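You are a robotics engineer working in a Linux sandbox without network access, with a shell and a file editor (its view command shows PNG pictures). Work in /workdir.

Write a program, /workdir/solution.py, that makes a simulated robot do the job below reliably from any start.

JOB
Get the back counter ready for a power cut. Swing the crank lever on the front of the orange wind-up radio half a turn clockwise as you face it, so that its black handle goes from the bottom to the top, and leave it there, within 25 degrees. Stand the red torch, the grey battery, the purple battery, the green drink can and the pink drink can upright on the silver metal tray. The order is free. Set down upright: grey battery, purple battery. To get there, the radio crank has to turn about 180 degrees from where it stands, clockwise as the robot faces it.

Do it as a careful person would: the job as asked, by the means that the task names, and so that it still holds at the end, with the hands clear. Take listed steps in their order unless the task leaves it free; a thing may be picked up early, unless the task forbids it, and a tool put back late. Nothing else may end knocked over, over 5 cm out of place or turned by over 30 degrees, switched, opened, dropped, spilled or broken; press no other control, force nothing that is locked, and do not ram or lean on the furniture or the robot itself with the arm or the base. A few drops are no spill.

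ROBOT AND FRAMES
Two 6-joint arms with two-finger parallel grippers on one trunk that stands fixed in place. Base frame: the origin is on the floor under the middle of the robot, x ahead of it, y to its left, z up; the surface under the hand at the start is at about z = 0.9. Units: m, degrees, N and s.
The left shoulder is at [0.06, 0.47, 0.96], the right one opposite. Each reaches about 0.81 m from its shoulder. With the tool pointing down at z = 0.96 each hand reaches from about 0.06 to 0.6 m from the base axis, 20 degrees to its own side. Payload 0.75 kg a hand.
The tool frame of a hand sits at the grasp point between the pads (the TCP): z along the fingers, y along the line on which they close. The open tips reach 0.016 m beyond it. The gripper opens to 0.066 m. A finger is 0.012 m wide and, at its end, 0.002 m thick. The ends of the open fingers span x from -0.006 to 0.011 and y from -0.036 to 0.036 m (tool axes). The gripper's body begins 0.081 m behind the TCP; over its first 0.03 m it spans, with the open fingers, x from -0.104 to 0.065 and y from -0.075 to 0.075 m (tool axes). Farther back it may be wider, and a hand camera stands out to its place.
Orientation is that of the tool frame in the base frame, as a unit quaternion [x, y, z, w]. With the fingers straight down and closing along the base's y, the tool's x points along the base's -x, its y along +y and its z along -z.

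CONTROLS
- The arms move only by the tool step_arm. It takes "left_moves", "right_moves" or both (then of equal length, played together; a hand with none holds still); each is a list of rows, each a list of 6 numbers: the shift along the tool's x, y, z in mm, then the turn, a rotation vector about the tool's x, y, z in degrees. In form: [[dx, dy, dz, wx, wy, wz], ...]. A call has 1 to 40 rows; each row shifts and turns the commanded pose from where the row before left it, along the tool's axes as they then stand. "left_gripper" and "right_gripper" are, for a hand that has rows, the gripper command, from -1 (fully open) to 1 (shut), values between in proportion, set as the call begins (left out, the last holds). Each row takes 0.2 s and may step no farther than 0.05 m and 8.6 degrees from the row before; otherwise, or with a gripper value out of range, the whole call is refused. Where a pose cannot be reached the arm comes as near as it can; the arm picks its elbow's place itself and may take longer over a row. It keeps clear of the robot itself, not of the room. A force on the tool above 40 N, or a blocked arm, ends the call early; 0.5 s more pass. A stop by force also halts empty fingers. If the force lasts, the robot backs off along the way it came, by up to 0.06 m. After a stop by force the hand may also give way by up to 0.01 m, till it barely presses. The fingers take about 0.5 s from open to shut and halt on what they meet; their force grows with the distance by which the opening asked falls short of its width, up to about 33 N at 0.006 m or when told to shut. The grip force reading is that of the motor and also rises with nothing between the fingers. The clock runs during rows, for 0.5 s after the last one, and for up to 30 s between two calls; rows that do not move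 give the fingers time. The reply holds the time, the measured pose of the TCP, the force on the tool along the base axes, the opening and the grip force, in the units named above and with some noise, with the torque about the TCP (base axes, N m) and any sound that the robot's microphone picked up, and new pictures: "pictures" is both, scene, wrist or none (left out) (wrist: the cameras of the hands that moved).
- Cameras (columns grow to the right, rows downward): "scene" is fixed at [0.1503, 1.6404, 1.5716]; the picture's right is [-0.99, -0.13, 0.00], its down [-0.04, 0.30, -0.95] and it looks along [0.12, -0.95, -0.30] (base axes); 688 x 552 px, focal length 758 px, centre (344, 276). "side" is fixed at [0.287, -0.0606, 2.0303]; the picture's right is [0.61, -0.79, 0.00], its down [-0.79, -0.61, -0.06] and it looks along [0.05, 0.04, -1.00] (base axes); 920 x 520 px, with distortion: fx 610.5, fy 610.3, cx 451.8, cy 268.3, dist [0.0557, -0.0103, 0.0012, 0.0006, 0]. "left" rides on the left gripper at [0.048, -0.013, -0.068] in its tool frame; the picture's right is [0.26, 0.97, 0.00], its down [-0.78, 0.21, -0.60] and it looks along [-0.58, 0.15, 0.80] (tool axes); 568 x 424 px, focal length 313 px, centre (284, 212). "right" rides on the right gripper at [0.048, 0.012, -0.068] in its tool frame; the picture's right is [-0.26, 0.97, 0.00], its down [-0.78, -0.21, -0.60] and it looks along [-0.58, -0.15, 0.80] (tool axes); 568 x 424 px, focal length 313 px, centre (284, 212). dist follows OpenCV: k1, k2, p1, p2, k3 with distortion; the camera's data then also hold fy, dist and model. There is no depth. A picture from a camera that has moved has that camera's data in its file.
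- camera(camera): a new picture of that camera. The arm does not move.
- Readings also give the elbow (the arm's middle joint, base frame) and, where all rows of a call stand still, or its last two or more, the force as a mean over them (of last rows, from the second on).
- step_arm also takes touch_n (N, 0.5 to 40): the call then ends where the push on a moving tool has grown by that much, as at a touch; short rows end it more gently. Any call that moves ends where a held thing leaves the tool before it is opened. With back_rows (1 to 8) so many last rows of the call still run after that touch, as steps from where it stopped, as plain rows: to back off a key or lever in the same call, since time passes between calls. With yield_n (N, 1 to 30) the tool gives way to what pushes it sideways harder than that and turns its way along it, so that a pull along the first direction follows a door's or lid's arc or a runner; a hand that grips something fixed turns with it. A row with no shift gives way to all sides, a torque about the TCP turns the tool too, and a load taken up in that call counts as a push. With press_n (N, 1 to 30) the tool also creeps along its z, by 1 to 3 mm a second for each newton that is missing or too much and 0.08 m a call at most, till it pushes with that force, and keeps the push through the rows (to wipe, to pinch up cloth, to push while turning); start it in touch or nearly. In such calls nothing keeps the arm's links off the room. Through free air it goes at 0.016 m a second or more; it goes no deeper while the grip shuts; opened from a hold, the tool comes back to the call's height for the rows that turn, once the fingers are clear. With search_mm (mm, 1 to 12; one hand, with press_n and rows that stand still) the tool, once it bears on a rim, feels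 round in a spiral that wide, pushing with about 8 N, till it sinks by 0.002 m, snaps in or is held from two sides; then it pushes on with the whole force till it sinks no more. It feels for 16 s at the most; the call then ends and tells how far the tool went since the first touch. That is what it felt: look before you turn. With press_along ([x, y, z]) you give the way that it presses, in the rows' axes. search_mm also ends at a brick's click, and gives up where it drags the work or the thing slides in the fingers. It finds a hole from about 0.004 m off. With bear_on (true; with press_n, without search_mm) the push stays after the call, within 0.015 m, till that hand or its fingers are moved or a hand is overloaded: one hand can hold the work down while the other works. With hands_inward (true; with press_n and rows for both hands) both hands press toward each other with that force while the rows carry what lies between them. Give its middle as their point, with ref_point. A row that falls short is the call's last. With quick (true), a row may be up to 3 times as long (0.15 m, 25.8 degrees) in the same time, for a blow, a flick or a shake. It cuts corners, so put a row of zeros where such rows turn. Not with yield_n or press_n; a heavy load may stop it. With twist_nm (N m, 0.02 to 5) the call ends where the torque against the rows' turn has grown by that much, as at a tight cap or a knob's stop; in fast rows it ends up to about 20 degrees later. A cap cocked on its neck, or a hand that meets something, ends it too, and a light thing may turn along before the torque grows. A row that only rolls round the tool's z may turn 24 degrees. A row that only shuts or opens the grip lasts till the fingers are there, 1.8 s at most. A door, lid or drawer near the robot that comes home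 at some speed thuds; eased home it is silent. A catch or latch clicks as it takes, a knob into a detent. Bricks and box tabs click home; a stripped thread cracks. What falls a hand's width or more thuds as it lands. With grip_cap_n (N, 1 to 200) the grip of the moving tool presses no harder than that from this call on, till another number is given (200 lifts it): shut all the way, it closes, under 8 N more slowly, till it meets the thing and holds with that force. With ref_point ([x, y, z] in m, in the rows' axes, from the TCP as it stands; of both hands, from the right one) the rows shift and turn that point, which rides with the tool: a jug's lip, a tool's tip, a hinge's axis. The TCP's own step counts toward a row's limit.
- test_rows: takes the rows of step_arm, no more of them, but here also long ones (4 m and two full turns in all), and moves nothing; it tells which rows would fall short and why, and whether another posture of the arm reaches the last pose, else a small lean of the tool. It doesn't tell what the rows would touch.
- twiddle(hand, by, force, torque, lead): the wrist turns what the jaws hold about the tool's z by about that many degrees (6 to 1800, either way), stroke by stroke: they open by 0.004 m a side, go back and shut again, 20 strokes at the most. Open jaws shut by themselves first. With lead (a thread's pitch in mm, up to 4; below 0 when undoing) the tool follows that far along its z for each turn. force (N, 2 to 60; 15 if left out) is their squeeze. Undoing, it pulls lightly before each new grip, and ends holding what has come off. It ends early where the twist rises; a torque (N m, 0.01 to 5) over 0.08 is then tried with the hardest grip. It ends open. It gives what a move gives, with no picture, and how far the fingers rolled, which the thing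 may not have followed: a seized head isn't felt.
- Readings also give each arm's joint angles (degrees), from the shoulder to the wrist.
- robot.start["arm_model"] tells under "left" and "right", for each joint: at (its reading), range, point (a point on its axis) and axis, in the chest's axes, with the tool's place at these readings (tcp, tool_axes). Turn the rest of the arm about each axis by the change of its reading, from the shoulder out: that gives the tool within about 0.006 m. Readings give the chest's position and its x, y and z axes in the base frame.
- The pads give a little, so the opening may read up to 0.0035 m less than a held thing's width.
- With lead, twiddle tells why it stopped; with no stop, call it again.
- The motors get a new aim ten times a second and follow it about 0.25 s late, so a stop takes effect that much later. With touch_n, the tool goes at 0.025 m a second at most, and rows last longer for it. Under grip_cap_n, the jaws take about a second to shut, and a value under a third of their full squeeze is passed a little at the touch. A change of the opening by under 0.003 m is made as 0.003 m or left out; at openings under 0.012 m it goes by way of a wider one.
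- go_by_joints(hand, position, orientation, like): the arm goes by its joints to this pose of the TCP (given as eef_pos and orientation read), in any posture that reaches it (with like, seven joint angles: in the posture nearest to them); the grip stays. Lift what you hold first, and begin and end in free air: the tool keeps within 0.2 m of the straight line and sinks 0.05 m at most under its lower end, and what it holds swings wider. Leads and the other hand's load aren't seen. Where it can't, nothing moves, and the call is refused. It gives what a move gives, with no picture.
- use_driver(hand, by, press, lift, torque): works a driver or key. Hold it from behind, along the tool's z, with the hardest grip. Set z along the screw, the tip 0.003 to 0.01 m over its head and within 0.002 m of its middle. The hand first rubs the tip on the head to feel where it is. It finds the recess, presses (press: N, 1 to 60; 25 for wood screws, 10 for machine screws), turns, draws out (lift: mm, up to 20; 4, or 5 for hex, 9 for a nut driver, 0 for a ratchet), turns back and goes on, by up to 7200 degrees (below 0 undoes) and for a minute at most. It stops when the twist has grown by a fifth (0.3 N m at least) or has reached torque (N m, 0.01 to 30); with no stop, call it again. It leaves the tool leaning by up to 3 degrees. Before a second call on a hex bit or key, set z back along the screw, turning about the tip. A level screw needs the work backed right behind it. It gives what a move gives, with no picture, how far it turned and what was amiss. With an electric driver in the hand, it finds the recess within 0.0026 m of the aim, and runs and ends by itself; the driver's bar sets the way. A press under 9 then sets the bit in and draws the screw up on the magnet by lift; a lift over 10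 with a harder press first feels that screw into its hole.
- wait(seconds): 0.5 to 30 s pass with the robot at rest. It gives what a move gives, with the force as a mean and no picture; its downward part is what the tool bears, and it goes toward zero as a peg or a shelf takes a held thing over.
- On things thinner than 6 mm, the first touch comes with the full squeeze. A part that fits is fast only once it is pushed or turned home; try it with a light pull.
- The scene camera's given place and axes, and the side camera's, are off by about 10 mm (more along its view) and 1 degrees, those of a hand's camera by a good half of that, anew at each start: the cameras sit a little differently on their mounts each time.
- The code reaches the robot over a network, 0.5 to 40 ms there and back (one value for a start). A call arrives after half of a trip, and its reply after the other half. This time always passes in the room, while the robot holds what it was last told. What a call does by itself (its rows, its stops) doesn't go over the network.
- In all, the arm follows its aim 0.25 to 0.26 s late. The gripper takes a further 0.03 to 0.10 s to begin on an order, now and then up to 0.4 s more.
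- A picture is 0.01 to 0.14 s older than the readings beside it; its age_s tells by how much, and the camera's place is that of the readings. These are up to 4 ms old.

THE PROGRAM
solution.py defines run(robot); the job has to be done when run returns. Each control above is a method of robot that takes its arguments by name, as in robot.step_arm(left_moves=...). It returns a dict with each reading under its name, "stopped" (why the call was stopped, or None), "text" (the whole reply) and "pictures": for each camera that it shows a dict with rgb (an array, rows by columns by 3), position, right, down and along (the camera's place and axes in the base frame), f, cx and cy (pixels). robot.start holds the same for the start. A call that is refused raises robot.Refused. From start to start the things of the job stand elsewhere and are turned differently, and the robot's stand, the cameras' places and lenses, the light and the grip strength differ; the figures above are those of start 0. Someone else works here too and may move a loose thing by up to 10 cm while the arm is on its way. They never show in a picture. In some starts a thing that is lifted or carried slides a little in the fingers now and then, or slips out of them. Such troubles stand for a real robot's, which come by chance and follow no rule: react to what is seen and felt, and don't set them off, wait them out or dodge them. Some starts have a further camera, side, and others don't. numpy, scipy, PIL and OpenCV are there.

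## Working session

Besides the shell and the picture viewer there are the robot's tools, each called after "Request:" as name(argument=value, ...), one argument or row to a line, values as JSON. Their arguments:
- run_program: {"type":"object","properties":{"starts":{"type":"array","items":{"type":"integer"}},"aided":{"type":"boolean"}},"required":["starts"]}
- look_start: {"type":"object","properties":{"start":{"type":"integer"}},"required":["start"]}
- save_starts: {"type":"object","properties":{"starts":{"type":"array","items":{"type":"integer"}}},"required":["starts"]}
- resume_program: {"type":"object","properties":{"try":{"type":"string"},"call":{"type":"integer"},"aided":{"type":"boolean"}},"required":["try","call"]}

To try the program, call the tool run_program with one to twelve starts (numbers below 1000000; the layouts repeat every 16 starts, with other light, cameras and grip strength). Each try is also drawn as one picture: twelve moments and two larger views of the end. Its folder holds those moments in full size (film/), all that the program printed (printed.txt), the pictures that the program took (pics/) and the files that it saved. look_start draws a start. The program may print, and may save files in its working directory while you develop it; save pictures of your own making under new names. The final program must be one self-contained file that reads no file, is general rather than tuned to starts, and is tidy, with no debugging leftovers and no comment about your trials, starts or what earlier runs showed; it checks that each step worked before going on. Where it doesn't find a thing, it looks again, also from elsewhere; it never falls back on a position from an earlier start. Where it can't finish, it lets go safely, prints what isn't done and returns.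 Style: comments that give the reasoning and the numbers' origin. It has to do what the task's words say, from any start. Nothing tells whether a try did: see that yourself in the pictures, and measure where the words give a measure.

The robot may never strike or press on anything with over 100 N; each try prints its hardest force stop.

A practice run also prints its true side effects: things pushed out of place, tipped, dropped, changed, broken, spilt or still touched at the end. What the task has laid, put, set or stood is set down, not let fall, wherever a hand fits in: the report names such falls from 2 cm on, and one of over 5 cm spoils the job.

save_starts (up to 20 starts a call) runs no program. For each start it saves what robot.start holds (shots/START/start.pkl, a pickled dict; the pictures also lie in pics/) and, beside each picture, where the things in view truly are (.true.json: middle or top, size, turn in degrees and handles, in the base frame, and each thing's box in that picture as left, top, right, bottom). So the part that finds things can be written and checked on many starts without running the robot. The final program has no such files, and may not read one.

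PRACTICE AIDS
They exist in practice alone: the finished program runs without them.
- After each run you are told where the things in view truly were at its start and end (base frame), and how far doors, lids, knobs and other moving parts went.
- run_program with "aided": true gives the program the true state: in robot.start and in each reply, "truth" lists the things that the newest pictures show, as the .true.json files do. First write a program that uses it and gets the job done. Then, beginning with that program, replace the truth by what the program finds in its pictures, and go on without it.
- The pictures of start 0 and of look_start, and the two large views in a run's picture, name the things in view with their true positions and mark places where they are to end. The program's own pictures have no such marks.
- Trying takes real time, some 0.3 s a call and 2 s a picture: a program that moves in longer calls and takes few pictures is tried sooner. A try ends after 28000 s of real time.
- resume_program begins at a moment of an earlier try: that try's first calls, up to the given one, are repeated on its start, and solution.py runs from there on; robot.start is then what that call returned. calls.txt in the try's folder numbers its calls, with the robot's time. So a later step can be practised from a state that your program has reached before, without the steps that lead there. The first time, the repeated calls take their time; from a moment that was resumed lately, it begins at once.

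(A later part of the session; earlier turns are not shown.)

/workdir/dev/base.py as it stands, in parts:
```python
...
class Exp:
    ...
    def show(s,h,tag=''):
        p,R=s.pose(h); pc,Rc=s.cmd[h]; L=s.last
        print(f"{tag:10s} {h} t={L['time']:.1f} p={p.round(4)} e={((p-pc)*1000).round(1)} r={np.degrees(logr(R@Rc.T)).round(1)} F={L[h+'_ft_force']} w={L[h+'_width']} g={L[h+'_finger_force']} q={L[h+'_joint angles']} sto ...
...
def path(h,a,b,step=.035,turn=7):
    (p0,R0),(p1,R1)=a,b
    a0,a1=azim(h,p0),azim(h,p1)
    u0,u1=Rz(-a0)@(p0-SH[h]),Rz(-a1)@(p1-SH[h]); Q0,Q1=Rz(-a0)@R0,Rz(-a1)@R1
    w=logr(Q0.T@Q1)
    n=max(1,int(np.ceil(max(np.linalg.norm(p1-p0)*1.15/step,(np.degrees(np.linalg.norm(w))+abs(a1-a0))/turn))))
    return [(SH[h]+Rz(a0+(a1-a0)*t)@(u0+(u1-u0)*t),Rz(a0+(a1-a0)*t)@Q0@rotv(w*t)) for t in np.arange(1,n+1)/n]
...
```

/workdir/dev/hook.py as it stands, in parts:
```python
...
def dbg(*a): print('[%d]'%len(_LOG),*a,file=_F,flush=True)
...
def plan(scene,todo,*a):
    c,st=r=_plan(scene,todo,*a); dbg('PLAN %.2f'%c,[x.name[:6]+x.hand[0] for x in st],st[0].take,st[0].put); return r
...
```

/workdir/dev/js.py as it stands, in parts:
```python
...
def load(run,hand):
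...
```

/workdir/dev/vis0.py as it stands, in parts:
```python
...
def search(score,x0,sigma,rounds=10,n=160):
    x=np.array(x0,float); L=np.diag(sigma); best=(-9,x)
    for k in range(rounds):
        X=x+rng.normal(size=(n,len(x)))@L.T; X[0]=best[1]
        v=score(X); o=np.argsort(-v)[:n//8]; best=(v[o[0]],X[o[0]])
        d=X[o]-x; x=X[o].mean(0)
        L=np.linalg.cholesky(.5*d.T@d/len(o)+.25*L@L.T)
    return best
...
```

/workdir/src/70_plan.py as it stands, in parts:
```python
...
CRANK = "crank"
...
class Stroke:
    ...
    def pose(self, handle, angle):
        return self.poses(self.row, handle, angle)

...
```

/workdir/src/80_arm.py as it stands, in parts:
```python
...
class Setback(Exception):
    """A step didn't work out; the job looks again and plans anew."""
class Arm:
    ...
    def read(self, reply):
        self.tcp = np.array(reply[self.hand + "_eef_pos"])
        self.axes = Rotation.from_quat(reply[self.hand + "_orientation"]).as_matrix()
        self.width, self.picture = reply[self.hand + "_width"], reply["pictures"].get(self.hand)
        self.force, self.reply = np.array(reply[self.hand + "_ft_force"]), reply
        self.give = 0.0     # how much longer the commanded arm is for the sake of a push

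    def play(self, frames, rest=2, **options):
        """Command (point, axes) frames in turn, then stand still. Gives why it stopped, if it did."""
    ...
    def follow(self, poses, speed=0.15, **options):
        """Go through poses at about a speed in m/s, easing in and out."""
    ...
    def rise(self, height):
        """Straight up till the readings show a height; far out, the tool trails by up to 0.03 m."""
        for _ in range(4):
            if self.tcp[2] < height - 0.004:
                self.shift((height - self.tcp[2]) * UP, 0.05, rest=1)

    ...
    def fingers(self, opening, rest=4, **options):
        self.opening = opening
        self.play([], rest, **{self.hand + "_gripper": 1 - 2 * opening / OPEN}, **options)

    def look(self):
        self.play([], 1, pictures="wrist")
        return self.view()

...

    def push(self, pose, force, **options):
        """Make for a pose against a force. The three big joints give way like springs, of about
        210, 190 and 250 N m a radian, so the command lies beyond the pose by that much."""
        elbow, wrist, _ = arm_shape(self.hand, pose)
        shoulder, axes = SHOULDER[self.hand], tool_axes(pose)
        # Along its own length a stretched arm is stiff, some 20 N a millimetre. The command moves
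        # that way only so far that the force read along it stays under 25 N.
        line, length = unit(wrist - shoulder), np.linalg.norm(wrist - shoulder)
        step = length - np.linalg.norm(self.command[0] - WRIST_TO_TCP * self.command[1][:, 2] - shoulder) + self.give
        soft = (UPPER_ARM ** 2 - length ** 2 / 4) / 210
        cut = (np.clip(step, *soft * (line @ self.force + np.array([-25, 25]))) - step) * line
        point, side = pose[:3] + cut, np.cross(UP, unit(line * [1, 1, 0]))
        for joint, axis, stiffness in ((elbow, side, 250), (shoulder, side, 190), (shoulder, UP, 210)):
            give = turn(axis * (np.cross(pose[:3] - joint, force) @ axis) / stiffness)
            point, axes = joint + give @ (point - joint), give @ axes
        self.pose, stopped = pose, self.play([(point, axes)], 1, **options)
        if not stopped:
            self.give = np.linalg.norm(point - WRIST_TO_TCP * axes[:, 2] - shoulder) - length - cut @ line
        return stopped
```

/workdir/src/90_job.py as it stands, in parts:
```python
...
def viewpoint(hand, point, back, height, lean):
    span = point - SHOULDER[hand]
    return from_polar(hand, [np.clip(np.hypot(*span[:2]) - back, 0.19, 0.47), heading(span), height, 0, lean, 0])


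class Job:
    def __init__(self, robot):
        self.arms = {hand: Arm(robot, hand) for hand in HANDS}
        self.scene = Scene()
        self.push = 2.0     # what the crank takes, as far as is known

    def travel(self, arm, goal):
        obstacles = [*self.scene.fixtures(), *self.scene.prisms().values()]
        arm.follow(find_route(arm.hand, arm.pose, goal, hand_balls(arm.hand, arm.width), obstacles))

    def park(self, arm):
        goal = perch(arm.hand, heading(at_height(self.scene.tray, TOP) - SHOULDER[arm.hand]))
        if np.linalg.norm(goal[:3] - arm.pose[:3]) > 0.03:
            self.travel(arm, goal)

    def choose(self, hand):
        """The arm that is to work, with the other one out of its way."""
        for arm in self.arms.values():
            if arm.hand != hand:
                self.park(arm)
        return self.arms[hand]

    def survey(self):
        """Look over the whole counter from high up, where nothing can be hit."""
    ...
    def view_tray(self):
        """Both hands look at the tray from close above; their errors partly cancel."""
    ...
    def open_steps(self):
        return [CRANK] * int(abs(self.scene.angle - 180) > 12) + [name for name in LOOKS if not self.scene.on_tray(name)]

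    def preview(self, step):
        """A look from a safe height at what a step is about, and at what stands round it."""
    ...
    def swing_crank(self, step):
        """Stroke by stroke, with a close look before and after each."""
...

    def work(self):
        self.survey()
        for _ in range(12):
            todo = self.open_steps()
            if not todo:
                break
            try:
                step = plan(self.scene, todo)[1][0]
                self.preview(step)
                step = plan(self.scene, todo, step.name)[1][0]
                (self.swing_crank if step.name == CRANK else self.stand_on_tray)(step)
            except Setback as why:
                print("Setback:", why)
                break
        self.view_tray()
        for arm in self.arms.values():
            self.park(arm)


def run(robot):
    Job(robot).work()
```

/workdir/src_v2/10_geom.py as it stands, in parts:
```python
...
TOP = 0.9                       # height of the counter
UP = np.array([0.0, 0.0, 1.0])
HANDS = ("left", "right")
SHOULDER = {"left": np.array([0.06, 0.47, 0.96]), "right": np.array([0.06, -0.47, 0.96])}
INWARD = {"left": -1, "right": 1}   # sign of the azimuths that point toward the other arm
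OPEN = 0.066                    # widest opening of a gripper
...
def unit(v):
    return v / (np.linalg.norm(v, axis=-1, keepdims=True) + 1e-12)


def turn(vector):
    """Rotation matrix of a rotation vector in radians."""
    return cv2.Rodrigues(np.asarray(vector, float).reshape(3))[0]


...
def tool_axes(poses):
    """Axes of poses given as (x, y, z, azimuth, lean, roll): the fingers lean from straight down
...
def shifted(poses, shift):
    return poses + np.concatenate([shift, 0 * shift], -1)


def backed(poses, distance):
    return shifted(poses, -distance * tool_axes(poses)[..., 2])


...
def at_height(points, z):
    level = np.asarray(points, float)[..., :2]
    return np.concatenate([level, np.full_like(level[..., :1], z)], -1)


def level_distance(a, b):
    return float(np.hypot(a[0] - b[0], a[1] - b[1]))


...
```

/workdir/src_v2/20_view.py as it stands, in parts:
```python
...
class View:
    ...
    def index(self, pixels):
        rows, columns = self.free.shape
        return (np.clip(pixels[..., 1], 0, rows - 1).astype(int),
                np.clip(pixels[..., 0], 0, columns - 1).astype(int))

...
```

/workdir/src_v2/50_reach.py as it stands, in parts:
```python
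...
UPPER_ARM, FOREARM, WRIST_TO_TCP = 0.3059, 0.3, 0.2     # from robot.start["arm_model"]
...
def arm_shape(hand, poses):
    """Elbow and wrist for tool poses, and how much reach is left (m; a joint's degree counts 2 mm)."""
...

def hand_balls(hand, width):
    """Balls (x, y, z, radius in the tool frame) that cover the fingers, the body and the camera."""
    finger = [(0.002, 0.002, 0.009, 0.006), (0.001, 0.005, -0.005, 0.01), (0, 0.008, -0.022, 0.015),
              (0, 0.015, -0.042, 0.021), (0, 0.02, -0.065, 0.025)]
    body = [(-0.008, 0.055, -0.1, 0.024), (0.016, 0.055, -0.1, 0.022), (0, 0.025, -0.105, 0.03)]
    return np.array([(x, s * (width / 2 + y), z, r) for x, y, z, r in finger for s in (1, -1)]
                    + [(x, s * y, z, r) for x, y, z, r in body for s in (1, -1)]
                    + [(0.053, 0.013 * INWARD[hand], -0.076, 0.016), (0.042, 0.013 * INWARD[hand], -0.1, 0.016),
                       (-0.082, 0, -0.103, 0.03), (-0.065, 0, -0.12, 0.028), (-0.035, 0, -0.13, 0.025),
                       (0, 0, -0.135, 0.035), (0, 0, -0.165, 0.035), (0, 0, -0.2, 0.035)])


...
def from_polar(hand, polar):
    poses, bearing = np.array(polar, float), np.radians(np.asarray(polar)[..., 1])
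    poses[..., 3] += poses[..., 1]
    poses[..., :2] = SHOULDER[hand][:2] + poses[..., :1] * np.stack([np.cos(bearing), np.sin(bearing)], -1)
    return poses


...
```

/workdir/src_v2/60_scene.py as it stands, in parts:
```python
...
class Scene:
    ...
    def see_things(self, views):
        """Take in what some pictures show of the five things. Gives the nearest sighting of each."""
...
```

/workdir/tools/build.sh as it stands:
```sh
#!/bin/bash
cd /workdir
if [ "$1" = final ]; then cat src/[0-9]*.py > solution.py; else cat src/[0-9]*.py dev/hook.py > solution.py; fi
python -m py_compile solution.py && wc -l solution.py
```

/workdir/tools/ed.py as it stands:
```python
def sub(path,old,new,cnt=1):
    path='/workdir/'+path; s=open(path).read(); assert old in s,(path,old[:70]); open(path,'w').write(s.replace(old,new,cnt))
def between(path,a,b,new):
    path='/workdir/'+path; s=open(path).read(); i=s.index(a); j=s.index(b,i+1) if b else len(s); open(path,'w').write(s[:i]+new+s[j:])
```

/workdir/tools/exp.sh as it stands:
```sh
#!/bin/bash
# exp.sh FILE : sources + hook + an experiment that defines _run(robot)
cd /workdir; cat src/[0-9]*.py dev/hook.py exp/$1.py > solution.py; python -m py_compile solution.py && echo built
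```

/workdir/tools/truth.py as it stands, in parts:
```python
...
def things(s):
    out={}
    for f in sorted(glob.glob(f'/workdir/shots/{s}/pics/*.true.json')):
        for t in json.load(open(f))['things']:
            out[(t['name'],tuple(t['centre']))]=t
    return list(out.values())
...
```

```bash
cd /workdir; export OMP_NUM_THREADS=1 OPENBLAS_NUM_THREADS=1; PYTHONPATH=tools python - <<'E'
from ed import *
s=open('src/80_arm.py').read()
a=s.index('    def push(')
s=s[:a]+'''    def push(self, pose, force, **options):
        """Make for a pose against a force, which is built up by 6 N a row."""
        def span(point, axes):
            return point - WRIST_TO_TCP * axes[:, 2] - SHOULDER[self.hand]

        last_length, last_force = self.pushing or (np.linalg.norm(span(*self.command)), np.zeros(3))
        line = span(pose[:3], tool_axes(pose))
        line, wanted = unit(line), np.linalg.norm(line)
        # Along its own length a stretched arm is stiff, some 20 N a millimetre. The command moves
        # that way only so far that the whole reading stays under the 40 N that stop the arm.
        softness = (UPPER_ARM ** 2 - wanted ** 2 / 4) / 210
        along, room = line @ (force - last_force - self.force), 28 - 0.6 * np.linalg.norm(force)
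        length = np.clip(wanted, last_length - softness * (along + room), last_length - softness * (along - room))
        self.pose = shifted(pose, (length - wanted) * line)
        forces = np.linspace(last_force, force, 2 + int(np.linalg.norm(force - last_force) / 6))[1:]
        if not self.play([braced(self.hand, self.pose, force) for force in forces], 1, **options):
            self.pushing = length, force
'''
s=s.replace('''        self.give = 0.0     # how much longer the commanded arm is for the sake of a push
''','''        self.pushing = None     # the arm's length and the force, while it is told to push
''')
open('src/80_arm.py','w').write(s)
sub('src/50_reach.py','''def hand_balls(''','''def braced(hand, pose, force):
    """The (point, axes) to command so that the tool, held at a pose, pushes with a force. The joints
    give way like springs; their N m a radian are fitted to the lag that the readings show."""
    point, axes = pose[:3], tool_axes(pose)
    elbow, wrist, _ = arm_shape(hand, pose)
    shoulder, forearm = SHOULDER[hand], unit(wrist - elbow)
    side = unit(np.cross(UP, wrist - shoulder))
    for joint, axis, stiffness in ((wrist, unit(np.cross(forearm, axes[:, 2])), 60), (wrist, forearm, 60),
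                                   (elbow, side, 250), (shoulder, side, 190), (shoulder, UP, 210)):
        give = turn(axis * (np.cross(pose[:3] - joint, force) @ axis) / stiffness)
        point, axes = joint + give @ (point - joint), give @ axes
    return point, axes


def hand_balls(''')
E
tools/exp.sh crank
```

```text
built
```

Request:
run_program(
  starts=[11],
  aided=true,
)

```text
start 11: the program ran to its end; ended at 216 s after 94 calls; force stops 0; side effects: none; picture: runs/017_start11/film.png
truly, at the start (base frame, m): radio crank middle [0.707, -0.06, 0.961], turned to 0.0 degrees (shut 0.0, open 360.0); torch battery middle [0.504, -0.425, 0.93], turned -14.0 degrees; baking tray middle [0.481, -0.014, 0.909], turned 8.0 degrees; torch middle [0.474, -0.337, 0.975], turned -178.0 degrees; torch battery middle [0.547, -0.265, 0.93], turned -126.0 degrees; drink can middle [0.361, 0.348, 0.967], turned 121.0 degrees; drink can middle [0.393, 0.243, 0.967], turned 161.0 degrees; pod key middle [0.615, 0.265, 0.904], turned -72.0 degrees; pod key middle [0.616, 0.321, 0.904], turned -78.0 degrees; wind-up radio power switch middle [0.72, 0.05, 1.035], turned to 0.0 degrees (shut 0.0, open 90.0)
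truly, at the end (base frame, m): radio crank middle [0.707, -0.061, 1.009], turned to 181.4 degrees (shut 0.0, open 360.0); torch battery middle [0.504, -0.425, 0.93], turned -14.0 degrees; baking tray middle [0.481, -0.014, 0.909], turned 8.0 degrees; torch middle [0.474, -0.337, 0.975], turned -178.0 degrees; torch battery middle [0.547, -0.265, 0.93], turned -126.0 degrees; drink can middle [0.361, 0.348, 0.967], turned 121.0 degrees; drink can middle [0.393, 0.243, 0.967], turned 161.0 degrees
truly, parts that move: radio crank turns from 0 (shut) to 360 (open) degrees: 0 at the start, 0 to 181.4 on the way, 181.4 at the end; wind-up radio power switch turns from 0 (shut) to 90 (open) degrees: 0 at the start, 0 to 0 on the way, 0 at the end
calls 95 time 215.5 cpu 29
```

```bash
cd /workdir; cat > tools/cr.sh <<'E'
#!/bin/bash
for r in "$@"; do echo == $r; grep -E "STROKE|wind|radio|Setback|take_handle/fingers|STOPPED" runs/$r/trace.txt | grep -v "passed its limit" | sed 's/swing_crank.//' | cut -c1-150; done
E
chmod +x tools/cr.sh; tools/cr.sh 017_start11
```

```text
== 017_start11
[17] radio ('0.54 -3', '(745.1 -65.0 985.0)') 0.0 (-1.4 3.6 0.1)
[20] radio ('0.56 -2', '(742.4 -64.6 985.0)') 0.0 (4.6 -6.0 -0.7)
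[26]    r take_handle/fingers t85 (677 -68 937.5) lag (1.1 2.5 4.9) r0.9 F -3,-3,4 w23.3 g9
[26] STROKE [-3. 43.] [ 23.  55.  14.  29.  64. -12.] cost 1.81
[27]    r wind t86 (680 -67 937.2) lag (6.0 -9.3 -2.1) r1.0 F -23,-22,0 w22.5 g6 ang -2 push 2 [25. 57. 18.] q [54. 44.]
[28]    r wind t87 (681 -66 937.1) lag (9.1 -13.0 -4.0) r1.3 F 5,-2,3 w21.7 g8 ang -1 push 4 [25. 57. 18.] q [54. 44.]
[29]    r wind t88 (682 -66 937.0) lag (11.2 -17.8 -6.6) r2.1 F -24,-26,-0 w21.3 g6 ang -0 push 6 [25. 57. 18.] q [54. 44.]
[30]    r wind t89 (682 -65 937.0) lag (13.6 -21.1 -9.1) r2.4 F -24,-28,-2 w21.3 g7 ang 0 push 9 [25. 58. 19.] q [55. 43.]
[31]    r wind t90 (683 -63 936.9) lag (16.2 -24.2 -12.5) r2.9 F -1,-10,1 w21.1 g9 ang 2 push 11 [25. 58. 19.] q [55. 44.]
[32]    r wind t91 (683 -61 936.7) lag (17.6 -28.2 -17.1) r3.7 F -7,-16,-0 w21.1 g8 ang 4 push 12 [25. 58. 20.] q [55. 44.]
[33]    r wind t92 (683 -58 937.5) lag (19.1 -30.6 -21.0) r3.6 F -9,-19,-5 w21.1 g9 ang 6 push 14 [26. 59. 21.] q [55. 44.]
[34]    r wind t93 (683 -54 938.8) lag (20.7 -32.1 -26.8) r4.3 F 9,-7,-4 w21.1 g10 ang 10 push 15 [26. 59. 23.] q [55. 44.]
[35]    r wind t94 (683 -50 940.7) lag (20.7 -33.9 -33.9) r5.1 F -14,-26,-6 w21.2 g10 ang 15 push 16 [27. 60. 25.] q [55. 43.]
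[36]    r wind t94 (683 -45 944.3) lag (21.2 -33.1 -40.1) r5.1 F 0,-15,-9 w21.5 g13 ang 19 push 17 [27. 61. 27.] q [55. 44.]
[37]    r wind t95 (682 -41 948.4) lag (19.9 -32.3 -48.9) r6.0 F -7,-21,-12 w21.5 g13 ang 27 push 17 [28. 63. 31.] q [55. 44.]
[38]    r wind t96 (682 -37 953.5) lag (18.9 -29.5 -56.6) r6.7 F -14,-27,-17 w21.8 g14 ang 33 push 18 [29. 64. 34.] q [56. 43.]
[43] radio ('0.55 42', '(743.0 -66.3 985.0)') 43.4 (4.3 -5.7 -0.7)
[48]    r take_handle/fingers t120 (674 -36 949.5) lag (-0.8 0.9 0.7) r0.7 F -13,-12,3 w23.7 g9
[48] STROKE [42. 88.] [ 31.  64. -15.  45.  73. -24.] cost 1.16
[49]    r wind t122 (675 -26 966.7) lag (11.6 -17.7 -45.4) r5.2 F -5,-13,-9 w23.7 g12 ang 42 push 16 [33. 65. 36.] q [54. 45.]
[50]    r wind t124 (678 -22 979.2) lag (3.3 -3.2 -40.4) r3.6 F 16,4,-8 w22.6 g8 ang 66 push 11 [41. 70. 57.] q [54. 45.]
[51]    r wind t126 (679 -24 988.5) lag (0.1 -0.0 -32.9) r2.6 F -9,-3,-4 w21.7 g9 ang 82 push 9 [46. 74. 71.] q [54. 45.]
[57] radio ('0.50 89', '(739.9 -66.4 985.0)') 89.2 (1.3 -5.0 -1.0)
[62]    r take_handle/fingers t156 (673 -16 985.5) lag (0.2 1.9 3.7) r0.5 F -5,-4,4 w22.7 g8
[62] STROKE [ 93. 137.] [  27.   77. -184.   15.   87. -180.] cost 0.62
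[63]    r wind t157 (674 -17 988.5) lag (0.7 0.9 -25.6) r2.2 F -1,-3,-3 w23.1 g9 ang 89 push 5 [ 26.  77. -81.] q [54. 47.]
[64]    r wind t158 (674 -17 992.2) lag (-1.6 3.0 -30.1) r2.5 F -14,-13,0 w23.3 g11 ang 92 push 7 [ 25.  78. -78.] q [54. 47.]
[65]    r wind t159 (674 -18 997.2) lag (-2.4 5.6 -32.4) r2.9 F -2,-1,-6 w23.4 g11 ang 97 push 8 [ 23.  79. -73.] q [54. 47.]
[66]    r wind t160 (674 -20 1003.0) lag (-4.0 8.2 -32.8) r2.9 F -14,-11,-4 w23.4 g10 ang 103 push 8 [ 22.  81. -68.] q [54. 46.]
[67]    r wind t160 (674 -22 1008.6) lag (-5.4 11.1 -32.1) r3.2 F -16,-11,-5 w23.4 g11 ang 110 push 9 [ 20.  82. -61.] q [54. 46.]
[68]    r wind t162 (675 -26 1016.6) lag (-6.0 13.0 -27.8) r2.8 F -14,-9,-5 w23.1 g11 ang 117 push 9 [ 18.  84. -53.] q [54. 46.]
[69]    r wind t163 (675 -33 1024.1) lag (-7.0 14.0 -21.0) r2.7 F -14,-8,-2 w22.9 g9 ang 128 push 8 [ 15.  86. -43.] q [54. 46.]
[74] radio ('0.60 136', '(738.4 -69.3 985.0)') 135.2 (-1.8 -6.9 0.9)
[78]    r take_handle/fingers t186 (667 -33 1024.0) lag (-1.2 2.1 2.1) r0.5 F -10,-6,5 w24.3 g9
[78] STROKE [140. 180.] [  19.   82. -205.    7.   83. -202.] cost 0.35
[79]    r wind t188 (666 -35 1024.0) lag (-6.6 13.0 -16.7) r2.4 F -17,-12,-2 w24.2 g9 ang 136 push 5 [ 18.  82. -58.] q [49. 52.]
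[80]    r wind t188 (666 -37 1024.5) lag (-7.8 17.8 -19.6) r2.6 F 7,11,-5 w24.1 g9 ang 138 push 7 [ 18.  82. -56.] q [49. 52.]
[81]    r wind t189 (666 -38 1025.7) lag (-10.0 22.6 -22.1) r3.0 F 10,15,-5 w23.9 g8 ang 140 push 9 [ 17.  82. -54.] q [49. 52.]
[82]    r wind t190 (665 -40 1024.7) lag (-11.9 26.5 -26.8) r3.6 F 1,8,-7 w23.7 g6 ang 142 push 10 [ 16.  82. -52.] q [49. 52.]
[83]    r wind t191 (665 -41 1024.7) lag (-14.1 32.0 -29.4) r4.0 F 16,24,-7 w23.4 g9 ang 143 push 13 [ 16.  82. -51.] q [49. 53.]
[84]    r wind t193 (665 -42 1025.3) lag (-17.1 36.1 -32.2) r4.5 F 0,13,-8 w23.3 g8 ang 144 push 15 [ 16.  82. -50.] q [49. 53.]
[85]    r wind t194 (665 -43 1025.8) lag (-18.5 41.7 -33.7) r5.2 F 14,26,-7 w23.1 g12 ang 146 push 16 [ 15.  82. -48.] q [49. 53.]
[86]    r wind t194 (665 -46 1026.5) lag (-21.1 44.5 -35.8) r5.5 F -4,13,-9 w23.1 g12 ang 147 push 18 [ 15.  82. -47.] q [49. 53.]
[87]    r wind t195 (666 -50 1027.7) lag (-21.6 47.7 -32.7) r5.9 F 9,26,-9 w23.1 g12 ang 150 push 20 [ 14.  83. -44.] q [49. 53.]
[88]    r wind t196 (668 -58 1028.4) lag (-22.0 46.9 -26.2) r5.6 F -3,15,-7 w23.5 g12 ang 156 push 20 [ 12.  83. -38.] q [49. 53.]
[89]    r wind t198 (672 -76 1024.9) lag (-18.0 36.4 -13.6) r4.2 F -4,10,-0 w18.1 g12 ang 167 push 20 [  9.  83. -27.] q [49. 53.]
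[94] radio ('0.65 181', '(738.4 -68.6 985.0)') 181.4 (-0.9 -7.6 -0.7)
```

```bash
cd /workdir; export OMP_NUM_THREADS=1 OPENBLAS_NUM_THREADS=1; cat > dev/js5.py <<'E'
import sys; sys.path.insert(0,'dev')
from js import *
run,hand,a,b=sys.argv[1:5]
L=pickle.load(open(f'runs/{run}/log.pkl','rb'))
for d in load(run,hand):
    if int(a)<=d['k']<=int(b):
        R=d['R']; z=R[:,2]; y=R[:,1]
        print(d['k'],np.degrees(d['q']).round(1),np.degrees(d['dq']).round(1),'az %.1f lean %.1f pad %.1f sl %.2f'%(np.degrees(np.arctan2(z[1],z[0])),np.degrees(np.arccos(-z[2])),np.degrees(np.arctan2(y[2],y[1])),y[0]),'T',d['W'][3:],'w%.1f'%(1000*d['width']))
E
python dev/js5.py 017_start11 right 78 90; python dev/js5.py 017_start11 right 26 38; ls runs/017_start11/film runs/017_start11/pics
```

```text
78 [ 40.9  49.   52.6 -98.8  20.   36.8] [-0.1  0.1  0.1  0.4  0.2 -0.5] az 21.0 lean 82.0 pad -69.1 sl -0.27 T [-0.02 -0.07 -0.26] w24.3
79 [ 41.5  49.   52.3 -96.   22.6  42. ] [-0.8 -1.  -0.4  0.5  1.3 -0.7] az 18.8 lean 81.8 pad -61.1 sl -0.29 T [-0.08 -0.05  0.56] w24.2
80 [ 41.7  49.   52.4 -96.2  23.7  44.8] [-1.2 -1.7  0.4 -0.1  1.1 -0.7] az 17.9 lean 82.1 pad -58.2 sl -0.28 T [0.15 0.15 0.49] w24.1
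81 [ 41.9  49.   52.5 -96.9  24.8  47.3] [-1.6 -2.   0.5  0.2  1.1 -0.8] az 17.1 lean 82.5 pad -56.2 sl -0.28 T [0.15 0.23 0.53] w23.9
82 [ 42.1  49.   52.5 -95.7  25.8  48. ] [-1.9 -2.4  0.7 -1.   1.1  0.5] az 16.1 lean 82.2 pad -54.4 sl -0.27 T [0.   0.01 0.59] w23.7
83 [ 42.2  49.   52.7 -96.7  26.5  50.1] [-2.3 -2.8  1.  -0.8  1.2  0.1] az 15.7 lean 82.5 pad -53.1 sl -0.27 T [0.15 0.11 0.51] w23.4
84 [ 42.3  49.   52.7 -96.9  27.1  51.5] [-2.7 -2.7  0.4  0.   1.3 -0.8] az 15.2 lean 82.7 pad -51.8 sl -0.26 T [0.1  0.13 0.6 ] w23.3
85 [ 42.3  49.1  52.8 -97.6  27.6  54. ] [-3.  -3.1  0.7  0.6  1.8 -1. ] az 14.8 lean 83.1 pad -50.0 sl -0.26 T [0.11 0.23 0.66] w23.1
86 [ 42.4  49.   52.8 -96.9  28.5  54.2] [-3.4 -3.   0.4  0.   1.6 -0.4] az 13.8 lean 82.9 pad -48.9 sl -0.25 T [0.   0.   0.68] w23.1
87 [ 42.4  48.9  52.8 -96.6  29.8  57.3] [-3.5 -3.   0.7  0.   1.9  0. ] az 12.6 lean 83.2 pad -45.3 sl -0.24 T [-0.03  0.05  0.67] w23.1
88 [ 42.4  48.8  52.9 -96.   32.1  63. ] [-3.6 -2.3  0.6 -0.1  1.7 -0.2] az 10.3 lean 83.2 pad -38.9 sl -0.21 T [-0.06 -0.06  0.62] w23.5
89 [ 42.   48.8  53.3 -94.2  36.   73.6] [-2.9 -1.1  0.4 -0.9  1.2  0.4] az 5.8 lean 82.8 pad -27.0 sl -0.15 T [0.05 0.19 0.51] w18.1
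90 [ 42.   48.8  53.1 -93.5  36.   73.3] [-0.  -0.1  0.2 -0.7 -0.   0.3] az 5.7 lean 82.5 pad -26.6 sl -0.15 T [0.09 0.09 0.11] w17.7
26 [ 35.6  53.6  44.2 -19.8  28.3  38.7] [ 0.  -0.2  1.  -1.2 -0.   0.7] az 24.4 lean 55.9 pad 12.7 sl -0.27 T [-0.28  0.14 -0.16] w23.3
27 [ 35.5  54.   44.1 -20.5  27.1  42.3] [ 0.9 -0.3  0.5 -0.8 -0.6  0.8] az 24.4 lean 56.9 pad 15.4 sl -0.24 T [-0.17  0.11 -0.11] w22.5
28 [ 35.5  54.1  44.1 -21.1  26.3  43.4] [ 1.2 -0.6  0.6 -0.  -0.4  0.2] az 24.5 lean 57.6 pad 15.9 sl -0.24 T [-0.32  0.46 -0.26] w21.7
29 [ 35.5  54.5  43.5 -21.1  26.4  43.9] [ 1.5 -0.6  0.4  0.3 -0.7 -0.4] az 24.5 lean 57.7 pad 16.5 sl -0.23 T [-0.14  0.25 -0.14] w21.3
30 [ 35.4  54.6  43.3 -19.8  26.3  42.9] [ 1.9 -0.9  0.9 -1.1 -1.3  1.2] az 25.2 lean 57.6 pad 16.8 sl -0.24 T [-0.03 -0.08  0.  ] w21.3
31 [ 35.5  54.7  43.5 -20.   25.4  44. ] [ 2.2 -1.3  1.  -0.9 -1.3  0.7] az 25.5 lean 58.2 pad 17.8 sl -0.24 T [-0.31  0.47 -0.23] w21.1
32 [ 35.6  54.8  43.5 -20.7  24.7  45.8] [ 2.5 -1.3  0.6 -0.4 -1.4  0.1] az 25.7 lean 58.7 pad 19.0 sl -0.23 T [-0.24  0.51 -0.22] w21.1
33 [ 35.6  55.   43.5 -20.   23.7  45.8] [ 2.8 -1.5  0.2 -1.3 -1.1  1.3] az 26.6 lean 59.5 pad 20.0 sl -0.24 T [-0.22  0.51 -0.23] w21.1
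34 [ 35.8  55.1  43.6 -20.9  22.4  48.2] [ 2.8 -2.   0.3 -0.  -1.3 -0. ] az 26.7 lean 60.6 pad 21.6 sl -0.23 T [-0.26  0.5  -0.25] w21.1
35 [ 35.9  55.3  43.4 -20.6  21.4  49.9] [ 2.9 -2.2 -0.  -0.9 -1.6  0.7] az 27.5 lean 61.3 pad 23.8 sl -0.22 T [-0.39  0.41 -0.25] w21.2
36 [ 36.1  55.4  43.5 -20.6  19.8  51.6] [ 2.9 -2.6 -0.2 -1.  -1.2  0.8] az 28.4 lean 62.9 pad 26.0 sl -0.22 T [-0.32  0.46 -0.32] w21.5
37 [ 36.3  55.4  43.5 -21.7  18.3  55.5] [ 2.7 -2.9 -0.8  0.3 -1.4 -0.5] az 28.9 lean 64.3 pad 28.9 sl -0.21 T [-0.26  0.4  -0.36] w21.5
38 [ 36.4  55.5  43.  -20.7  17.2  57.2] [ 2.5 -3.5 -0.4 -0.1 -2.1 -0.3] az 29.7 lean 65.5 pad 31.9 sl -0.20 T [-0.35  0.37 -0.31] w21.8
runs/017_start11/film:
00_0s.png
01_14s.png
02_49s.png
03_64s.png
04_81s.png
05_93s.png
06_115s.png
07_129s.png
08_156s.png
09_173s.png
10_204s.png
11_216s.png

runs/017_start11/pics:
000_left.json
000_left.png
000_right.json
000_right.png
000_scene.json
000_scene.png
000_side.json
000_side.png
002_left.json
002_left.png
003_left.json
003_left.png
005_left.json
005_left.png
007_right.json
007_right.png
009_right.json
009_right.png
010_right.json
010_right.png
015_left.json
015_left.png
019_right.json
019_right.png
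023_right.json
023_right.png
027_right.json
027_right.png
056_right.json
056_right.png
074_right.json
074_right.png
095_right.json
095_right.png
118_right.json
118_right.png
```

```bash
cd /workdir; export OMP_NUM_THREADS=1 OPENBLAS_NUM_THREADS=1; cat > dev/js6.py <<'E'
import sys; sys.path.insert(0,'dev')
from js import *
for run,hand in(('015_start13','left'),('016_start13','left'),('015_start2','right'),('017_start11','right'),('011_start4','left')):
    D=[]
    for d in load(run,hand):
        if d['stopped']: break
        if d['width']>.04 and d['k']>18 and abs(d['dq']).max()<.06: D.append(d)
    print(run,len(D))
    dq=np.array([d['dq'] for d in D]); T=np.array([-(d['J'].T@np.r_[0,0,0,d['W'][3:]]) for d in D])
    G=np.array([d['J'][2] for d in D])
    for j in(3,4,5):
        A=np.c_[T[:,j],G[:,j],np.ones(len(D))]; c=np.linalg.lstsq(A,dq[:,j],rcond=None)[0]
        print('  j',j,'k %.0f'%(1/c[0]),'grav',c[1].round(3),'res %.2f of %.2f deg'%(np.degrees(np.std(dq[:,j]-A@c)),np.degrees(np.std(dq[:,j]))),'T range',np.percentile(T[:,j],[5,95]))
E
python dev/js6.py
```

```text
015_start13 36
  j 3 k 47 grav 0.041 res 0.46 of 0.48 deg T range [-0.14  0.13]
  j 4 k 161 grav 0.061 res 0.23 of 0.33 deg T range [-0.47  0.43]
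  j 5 k -133 grav 9.214 res 0.55 of 0.55 deg T range [-0.11  0.09]
016_start13 37
  j 3 k 174 grav 0.043 res 0.41 of 0.42 deg T range [-0.14  0.12]
  j 4 k 134 grav 0.038 res 0.16 of 0.28 deg T range [-0.47  0.44]
  j 5 k 283 grav 26.307 res 0.43 of 0.45 deg T range [-0.11  0.1 ]
015_start2 26
  j 3 k 87 grav 0.004 res 0.32 of 0.33 deg T range [-0.14  0.15]
  j 4 k 80 grav 0.06 res 0.23 of 0.48 deg T range [-0.5   0.49]
  j 5 k -71 grav 114.666 res 0.25 of 0.31 deg T range [-0.11  0.09]
017_start11 36
  j 3 k -313 grav -0.097 res 0.84 of 0.87 deg T range [-0.11  0.08]
  j 4 k 102 grav -0.005 res 0.35 of 0.41 deg T range [-0.45  0.42]
  j 5 k -156 grav 1356.341 res 0.75 of 0.91 deg T range [-0.09  0.08]
011_start4 51
  j 3 k -86 grav 0.082 res 0.40 of 0.45 deg T range [-0.13  0.09]
  j 4 k 72 grav 0.021 res 0.31 of 0.43 deg T range [-0.49  0.42]
  j 5 k 72 grav 21.298 res 0.44 of 0.44 deg T range [-0.08  0.06]
```

```bash
cd /workdir; export OMP_NUM_THREADS=1 OPENBLAS_NUM_THREADS=1; PYTHONPATH=tools python - <<'E'
from ed import *
s=open('src/80_arm.py').read()
a=s.index('    def push(')
s=s[:a]+'''    def push(self, pose, force, **options):
        """Make for a pose against a force, which is built up by 6 N a row.

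        Along its own length a stretched arm is stiff, some 20 N a millimetre. So the wrist is sent
        that way only so far that the whole reading stays under the 40 N that stop the arm; what is
        left over, the hand makes up by swinging."""
        def length_at(point, axes):
            return np.linalg.norm(point - WRIST_TO_TCP * axes[:, 2] - SHOULDER[self.hand])

        last_length, last_force = self.pushing or (length_at(*self.command), np.zeros(3))
        line = unit(arm_shape(self.hand, pose)[1] - SHOULDER[self.hand])
        wanted, *nudged = (length_at(pose[:3], tool_axes(pose + nudge)) for nudge in np.eye(6)[[0, 3, 4]])
        softness = (UPPER_ARM ** 2 - wanted ** 2 / 4) / 210
        along, room = line @ (force - last_force - self.force), 28 - 0.6 * np.linalg.norm(force)
        length = np.clip(wanted, last_length - softness * (along + room), last_length - softness * (along - room))
        slope = np.array(nudged) - wanted
        pose = pose + np.r_[0, 0, 0, np.clip(slope * (length - wanted) / (slope @ slope + 0.0005 ** 2), -5, 5), 0]
        self.pose = shifted(pose, (length - length_at(pose[:3], tool_axes(pose))) * line)
        forces = np.linspace(last_force, force, 2 + int(np.linalg.norm(force - last_force) / 6))[1:]
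        if not self.play([braced(self.hand, self.pose, force) for force in forces], 1, **options):
            self.pushing = length, force
'''
open('src/80_arm.py','w').write(s)
E
tools/exp.sh crank
```

```text
built
```

Request:
run_program(
  starts=[27,25,23,24],
  aided=true,
)

```text
start 27: the program ran to its end; ended at 221 s after 96 calls; force stops 0; side effects: none; picture: runs/018_start27/film.png
truly, at the start (base frame, m): radio crank middle [0.707, -0.06, 0.961], turned to 0.0 degrees (shut 0.0, open 360.0); torch battery middle [0.504, -0.425, 0.93], turned -14.0 degrees; baking tray middle [0.481, -0.014, 0.909], turned 8.0 degrees; torch middle [0.474, -0.337, 0.975], turned -178.0 degrees; torch battery middle [0.547, -0.265, 0.93], turned -126.0 degrees; drink can middle [0.361, 0.348, 0.967], turned 121.0 degrees; drink can middle [0.393, 0.243, 0.967], turned 161.0 degrees; pod key middle [0.615, 0.265, 0.904], turned -72.0 degrees; pod key middle [0.616, 0.321, 0.904], turned -78.0 degrees
truly, at the end (base frame, m): radio crank middle [0.707, -0.063, 1.008], turned to 186.9 degrees (shut 0.0, open 360.0); torch battery middle [0.504, -0.425, 0.93], turned -14.0 degrees; baking tray middle [0.481, -0.014, 0.909], turned 8.0 degrees; torch middle [0.474, -0.337, 0.975], turned -178.0 degrees; torch battery middle [0.547, -0.265, 0.93], turned -126.0 degrees; drink can middle [0.361, 0.348, 0.967], turned 121.0 degrees; drink can middle [0.393, 0.243, 0.967], turned 161.0 degrees
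truly, parts that move: radio crank turns from 0 (shut) to 360 (open) degrees: 0 at the start, 0 to 186.9 on the way, 186.9 at the end; wind-up radio power switch turns from 0 (shut) to 90 (open) degrees: 0 at the start, 0 to 0 on the way, 0 at the end
calls 97 time 220.9 cpu 31

start 25: the program ran to its end; ended at 211 s after 89 calls; force stops 0; side effects: none; picture: runs/018_start25/film.png
truly, at the start (base frame, m): radio crank middle [0.657, 0.04, 0.961], turned to 0.0 degrees (shut 0.0, open 360.0); torch battery middle [0.464, -0.27, 0.93], turned -125.0 degrees; baking tray middle [0.453, -0.009, 0.909], turned 162.0 degrees; torch middle [0.442, -0.361, 0.975], turned 6.0 degrees; torch battery middle [0.54, -0.308, 0.93], turned 175.0 degrees; drink can middle [0.35, 0.389, 0.967], turned 136.0 degrees; drink can middle [0.479, 0.392, 0.967], turned 95.0 degrees; wind-up radio power switch middle [0.67, 0.15, 1.035], turned to 0.0 degrees (shut 0.0, open 90.0); pod key middle [0.612, 0.33, 0.904], turned -72.0 degrees
truly, at the end (base frame, m): radio crank middle [0.657, 0.039, 1.009], turned to 182.7 degrees (shut 0.0, open 360.0); torch battery middle [0.464, -0.27, 0.93], turned -125.0 degrees; baking tray middle [0.453, -0.008, 0.909], turned 162.0 degrees; torch middle [0.442, -0.361, 0.975], turned 6.0 degrees; torch battery middle [0.54, -0.308, 0.93], turned 175.0 degrees; drink can middle [0.35, 0.389, 0.967], turned 136.0 degrees; drink can middle [0.479, 0.392, 0.967], turned 95.0 degrees
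truly, parts that move: radio crank turns from 0 (shut) to 360 (open) degrees: 0 at the start, 0 to 182.7 on the way, 182.7 at the end; wind-up radio power switch turns from 0 (shut) to 90 (open) degrees: 0 at the start, 0 to 0 on the way, 0 at the end
calls 90 time 210.7 cpu 30

start 23: the program ran to its end; ended at 210 s after 89 calls; force stops 0; side effects: none; picture: runs/018_start23/film.png
truly, at the start (base frame, m): radio crank middle [0.707, 0.14, 0.961], turned to 0.0 degrees (shut 0.0, open 360.0); torch battery middle [0.442, -0.279, 0.93], turned 131.0 degrees; baking tray middle [0.554, 0.101, 0.909], turned 91.0 degrees; torch middle [0.354, -0.107, 0.975], turned -111.0 degrees; torch battery middle [0.554, -0.133, 0.93], turned -88.0 degrees; drink can middle [0.572, 0.522, 0.967], turned -87.0 degrees; drink can middle [0.551, 0.427, 0.967], turned -86.0 degrees; wind-up radio power switch middle [0.72, 0.25, 1.035], turned to 0.0 degrees (shut 0.0, open 90.0)
truly, at the end (base frame, m): radio crank middle [0.707, 0.139, 1.009], turned to 183.3 degrees (shut 0.0, open 360.0); torch battery middle [0.442, -0.279, 0.93], turned 131.0 degrees; baking tray middle [0.554, 0.101, 0.909], turned 91.0 degrees; torch middle [0.354, -0.107, 0.975], turned -111.0 degrees; torch battery middle [0.554, -0.133, 0.93], turned -88.0 degrees; drink can middle [0.572, 0.522, 0.967], turned -87.0 degrees; drink can middle [0.551, 0.427, 0.967], turned -86.0 degrees
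truly, parts that move: radio crank turns from 0 (shut) to 360 (open) degrees: 0 at the start, -0.4 to 183.3 on the way, 183.3 at the end; wind-up radio power switch turns from 0 (shut) to 90 (open) degrees: 0 at the start, 0 to 0 on the way, 0 at the end
calls 90 time 209.7 cpu 30

start 24: the program ran to its end; ended at 211 s after 94 calls; force stops 0; side effects: none; picture: runs/018_start24/film.png
truly, at the start (base frame, m): radio crank middle [0.707, 0.14, 0.961], turned to 0.0 degrees (shut 0.0, open 360.0); torch battery middle [0.504, -0.3, 0.93], turned 107.0 degrees; baking tray middle [0.484, -0.008, 0.909], turned -5.0 degrees; torch middle [0.334, -0.369, 0.975], turned 44.0 degrees; torch battery middle [0.467, -0.229, 0.93], turned -177.0 degrees; drink can middle [0.331, 0.406, 0.967], turned 176.0 degrees; drink can middle [0.42, 0.23, 0.967], turned 32.0 degrees; pod key middle [0.615, 0.324, 0.904], turned -72.0 degrees
truly, at the end (base frame, m): radio crank middle [0.707, 0.138, 1.009], turned to 184.1 degrees (shut 0.0, open 360.0); torch battery middle [0.504, -0.3, 0.93], turned 107.0 degrees; baking tray middle [0.484, -0.008, 0.909], turned -5.0 degrees; torch middle [0.334, -0.369, 0.975], turned 44.0 degrees; torch battery middle [0.467, -0.229, 0.93], turned -177.0 degrees; drink can middle [0.331, 0.406, 0.967], turned 176.0 degrees; drink can middle [0.42, 0.23, 0.967], turned 32.0 degrees
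truly, parts that move: radio crank turns from 0 (shut) to 360 (open) degrees: 0 at the start, -0.7 to 184.1 on the way, 184.1 at the end; wind-up radio power switch turns from 0 (shut) to 90 (open) degrees: 0 at the start, 0 to 0 on the way, 0 at the end
calls 95 time 210.9 cpu 32
```

```bash
cd /workdir; cat > tools/cr2.py <<'E'
import re,sys,glob
for r in sys.argv[1:]:
  for d in sorted(glob.glob(f'runs/{r}*')):
    print('==',d); cur=None
    for l in open(d+'/trace.txt'):
        if 'STROKE' in l: cur=[]; print('  '+l.strip()[:90])
        elif '/wind' in l:
            m=re.search(r'w([\d.]+) g\d+ ang (\S+) push (\d+)',l); cur.append((m[2],m[3],m[1],'lag (0.0 0.0 0.0)' in l))
        elif cur is not None and ('radio' in l or 'Setback' in l):
            print('     '+' '.join('%s/%s%s'%(a,p,'!'*s) for a,p,w,s in cur),'| w',cur[0][2],cur[-1][2],'|',l.strip()[:70]); cur=None
        elif 'Setback' in l or 'Traceback' in l or 'STOPPED' in l and cur is None: print('  ',l.strip()[:100])
E
python tools/cr2.py 018
```

```text
== runs/018_start23
  [27] STROKE [ 3. 47.] [-14.  50.  -8.   5.  54. -20.] cost 0.75
     -1/2 0/4 1/6 4/8 8/9 12/10 17/11 21/12 24/14 27/15 31/16 36/17 42/18 | w 22.0 20.9 | [45] radio ('0.63 56', '(735.9 137.3 985.0)') 56.6 (-3.4 -3.1 0.3)
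  [49] STROKE [50. 93.] [  6.  60.  -9.  13.  72. -13.] cost 0.25
     56/16 65/16 75/15 87/14 | w 23.6 22.8 | [58] radio ('0.67 111', '(734.3 139.6 985.0)') 111.0 (-4.5 -0.3 3.9)
  [63] STROKE [105. 143.] [-7. 73.  8. -6. 77.  6.] cost 0.08
     111/9 118/9 126/9 137/8 | w 22.0 21.7 | [73] radio ('0.67 150', '(733.8 138.4 985.0)') 150.1 (-5.6 -3.7 3.9)
  [79] STROKE [147. 180.] [   0.   75. -177.   -7.   78. -177.] cost 0.03
     150/5 155/6 161/7 169/7 178/7 | w 21.7 22.0 | [89] radio ('0.65 183', '(733.2 138.2 985.0)') 183.3 (-6.2 -2.0 4.9)
== runs/018_start24
  [26] STROKE [ 3. 48.] [-27.  50. -29.  -2.  52. -34.] cost 0.65
     -0/2 -0/4 0/7 2/9 5/10 9/11 14/12 21/12 27/13 34/13 43/13 | w 21.7 19.8 | [42] radio ('0.70 56', '(740.3 144.8 985.0)') 57.3 (1.4 4.4 0.3)
  [53] STROKE [51. 94.] [ -1.  52. -37.  11.  63. -42.] cost 0.27
     56/11 61/12 66/12 73/13 86/11 | w 22.0 21.3 | [63] radio ('0.53 107', '(742.1 144.9 985.0)') 106.7 (3.0 3.8 4.3)
  [70] STROKE [106. 143.] [ -36.   58. -163.  -33.   59. -170.] cost 0.11
     107/6 107/8 113/9 120/9 128/9 136/9 | w 22.0 21.3 | [81] radio ('0.67 146', '(738.3 144.8 985.0)') 146.2 (-1.5 4.7 0.7)
  [85] STROKE [146. 180.] [  -2.   68. -177.   -9.   71. -178.] cost 0.04
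     146/6 154/7 163/6 175/5 | w 22.0 22.8 | [94] radio ('0.71 183', '(738.5 144.6 985.0)') 184.1 (-1.0 5.9 0.7)
== runs/018_start25
  [28] STROKE [ 3. 47.] [-27.  53. -21.  -7.  55. -35.] cost 0.99
     -1/2 2/3 5/5 7/7 8/9 11/11 15/11 19/13 24/14 28/15 33/16 40/16 | w 21.9 20.9 | [45] radio ('0.64 49', '(689.9 45.6 985.0)') 51.5 (0.8 4.1 -1.2)
  [50] STROKE [47. 92.] [ -4.  58. -20.   5.  69. -20.] cost 0.46
     49/14 61/13 72/12 | w 23.8 23.6 | [58] radio ('0.62 94', '(689.1 44.1 985.0)') 94.1 (-0.1 4.2 0.0)
  [63] STROKE [ 91. 136.] [-14.  69.  22. -14.  75.  16.] cost 0.15
     94/7 98/8 103/9 110/9 121/8 | w 22.3 21.8 | [74] radio ('0.66 140', '(687.0 43.4 985.0)') 139.4 (-2.8 2.7 -0.7)
  [79] STROKE [137. 180.] [  -3.   76. -185.  -12.   80. -186.] cost 0.08
     140/4 148/4 157/4 166/3 173/4 | w 21.8 23.0 | [89] radio ('0.67 182', '(687.1 43.6 985.0)') 182.7 (-2.9 3.0 0.1)
== runs/018_start27
  [24] STROKE [-3. 42.] [23. 54.  9. 39. 63. -9.] cost 1.76
     -1/2 3/3 6/5 12/5 20/5 27/5 37/5 | w 23.5 21.7 | [37] radio ('0.56 43', '(742.1 -65.1 985.0)') 44.0 (3.6 -4.9 0.3)
  [42] STROKE [46. 91.] [ 33.  63. -17.  45.  72. -14.] cost 1.20
     43/3 51/2 61/2 64/3 71/4 80/3 | w 23.2 21.5 | [54] radio ('0.51 91', '(739.7 -66.3 985.0)') 91.4 (0.8 -4.8 0.1)
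  [65] STROKE [ 89. 135.] [  27.   76. -181.   15.   87. -162.] cost 0.76
     91/1 99/1 100/3 102/5 106/6 113/6 121/6 130/6 | w 23.8 22.5 | [78] radio ('0.62 137', '(739.7 -69.9 985.0)') 137.9 (-1.0 -6.8 0.7)
  [83] STROKE [142. 180.] [  20.   82. -195.    8.   83. -189.] cost 0.33
     137/3 141/4 144/6 146/7 149/9 154/10 163/10 177/8 | w 24.8 21.5 | [96] radio ('0.65 188', '(738.1 -65.5 985.0)') 186.9 (-0.7 -6.9 -1.2)
```

```bash
cd /workdir; export OMP_NUM_THREADS=1 OPENBLAS_NUM_THREADS=1; PYTHONPATH=tools python - <<'E'
from ed import *
s=open('src/90_job.py').read()
a=s.index('    def work(self):'); b=s.index('def run(robot)')
s=s[:a]+'''    def withdraw(self, arm):
        """After a setback: open and go straight up, above everything that stands."""
        if arm.tcp[2] < 1.08:
            arm.fingers(OPEN)
            for _ in range(3):
                try:
                    arm.follow([shifted(backed(arm.pose, 0.04), 0.02 * UP)], 0.06)
                    return arm.rise(1.09)
                except Setback as why:
                    print("While drawing back:", why)

    def viewpoints(self, name):
        """Where to look for a thing: round its last place first, then over the whole counter."""
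        if name in self.scene.things:
            place = self.scene.things[name].place
            for hand in sorted(HANDS, key=lambda hand: level_distance(place, SHOULDER[hand])):
                yield hand, viewpoint(hand, place, 0.12, 1.13, 20)
                yield hand, viewpoint(hand, place, 0.05, 1.2, 5)
        for hand in HANDS:
            for radius, bearing in ((0.22, -20), (0.4, -10), (0.4, 20), (0.22, 20), (0.22, 55), (0.42, 45)):
                yield hand, from_polar(hand, [radius, INWARD[hand] * bearing, 1.2, 0, 10, 0])

    def look_for(self, name):
        for hand, pose in self.viewpoints(name):
            arm = self.choose(hand)
            self.travel(arm, pose)
            if name in self.scene.see_things([arm.look()]):
                return True
        return False

    def work(self):
        self.survey()
        given_up = []
        for _ in range(20):
            todo = [name for name in self.open_steps() if name not in given_up]
            if not todo:
                break
            step = None
            try:
                for name in todo:
                    if name != CRANK and (name not in self.scene.things or self.scene.things[name].lost):
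                        if not self.look_for(name):
                            given_up.append(name)
                        break
                else:
                    step = plan(self.scene, todo)[1][0]
                    self.preview(step)
                    step = plan(self.scene, todo, step.name)[1][0]
                    (self.swing_crank if step.name == CRANK else self.stand_on_tray)(step)
            except Setback as why:
                print("Setback:", why)
                if step and step.name != CRANK:
                    thing = self.scene.things[step.name]
                    if self.arms[step.hand].opening == 0:
                        thing.place = at_height(self.arms[step.hand].tcp, TOP)
                    thing.lost, thing.error = True, 0.03
                for arm in self.arms.values():
                    self.withdraw(arm)
        self.view_tray()
        for arm in self.arms.values():
            self.park(arm)


'''+s[b:]
open('src/90_job.py','w').write(s)
s=open('dev/hook.py').read()
s+='''
def _sb(s,*a): Exception.__init__(s,*a); dbg('SETBACK',*a)
Setback.__init__=_sb
'''
open('dev/hook.py','w').write(s)
E
tools/build.sh
```

```text
1475 solution.py
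```

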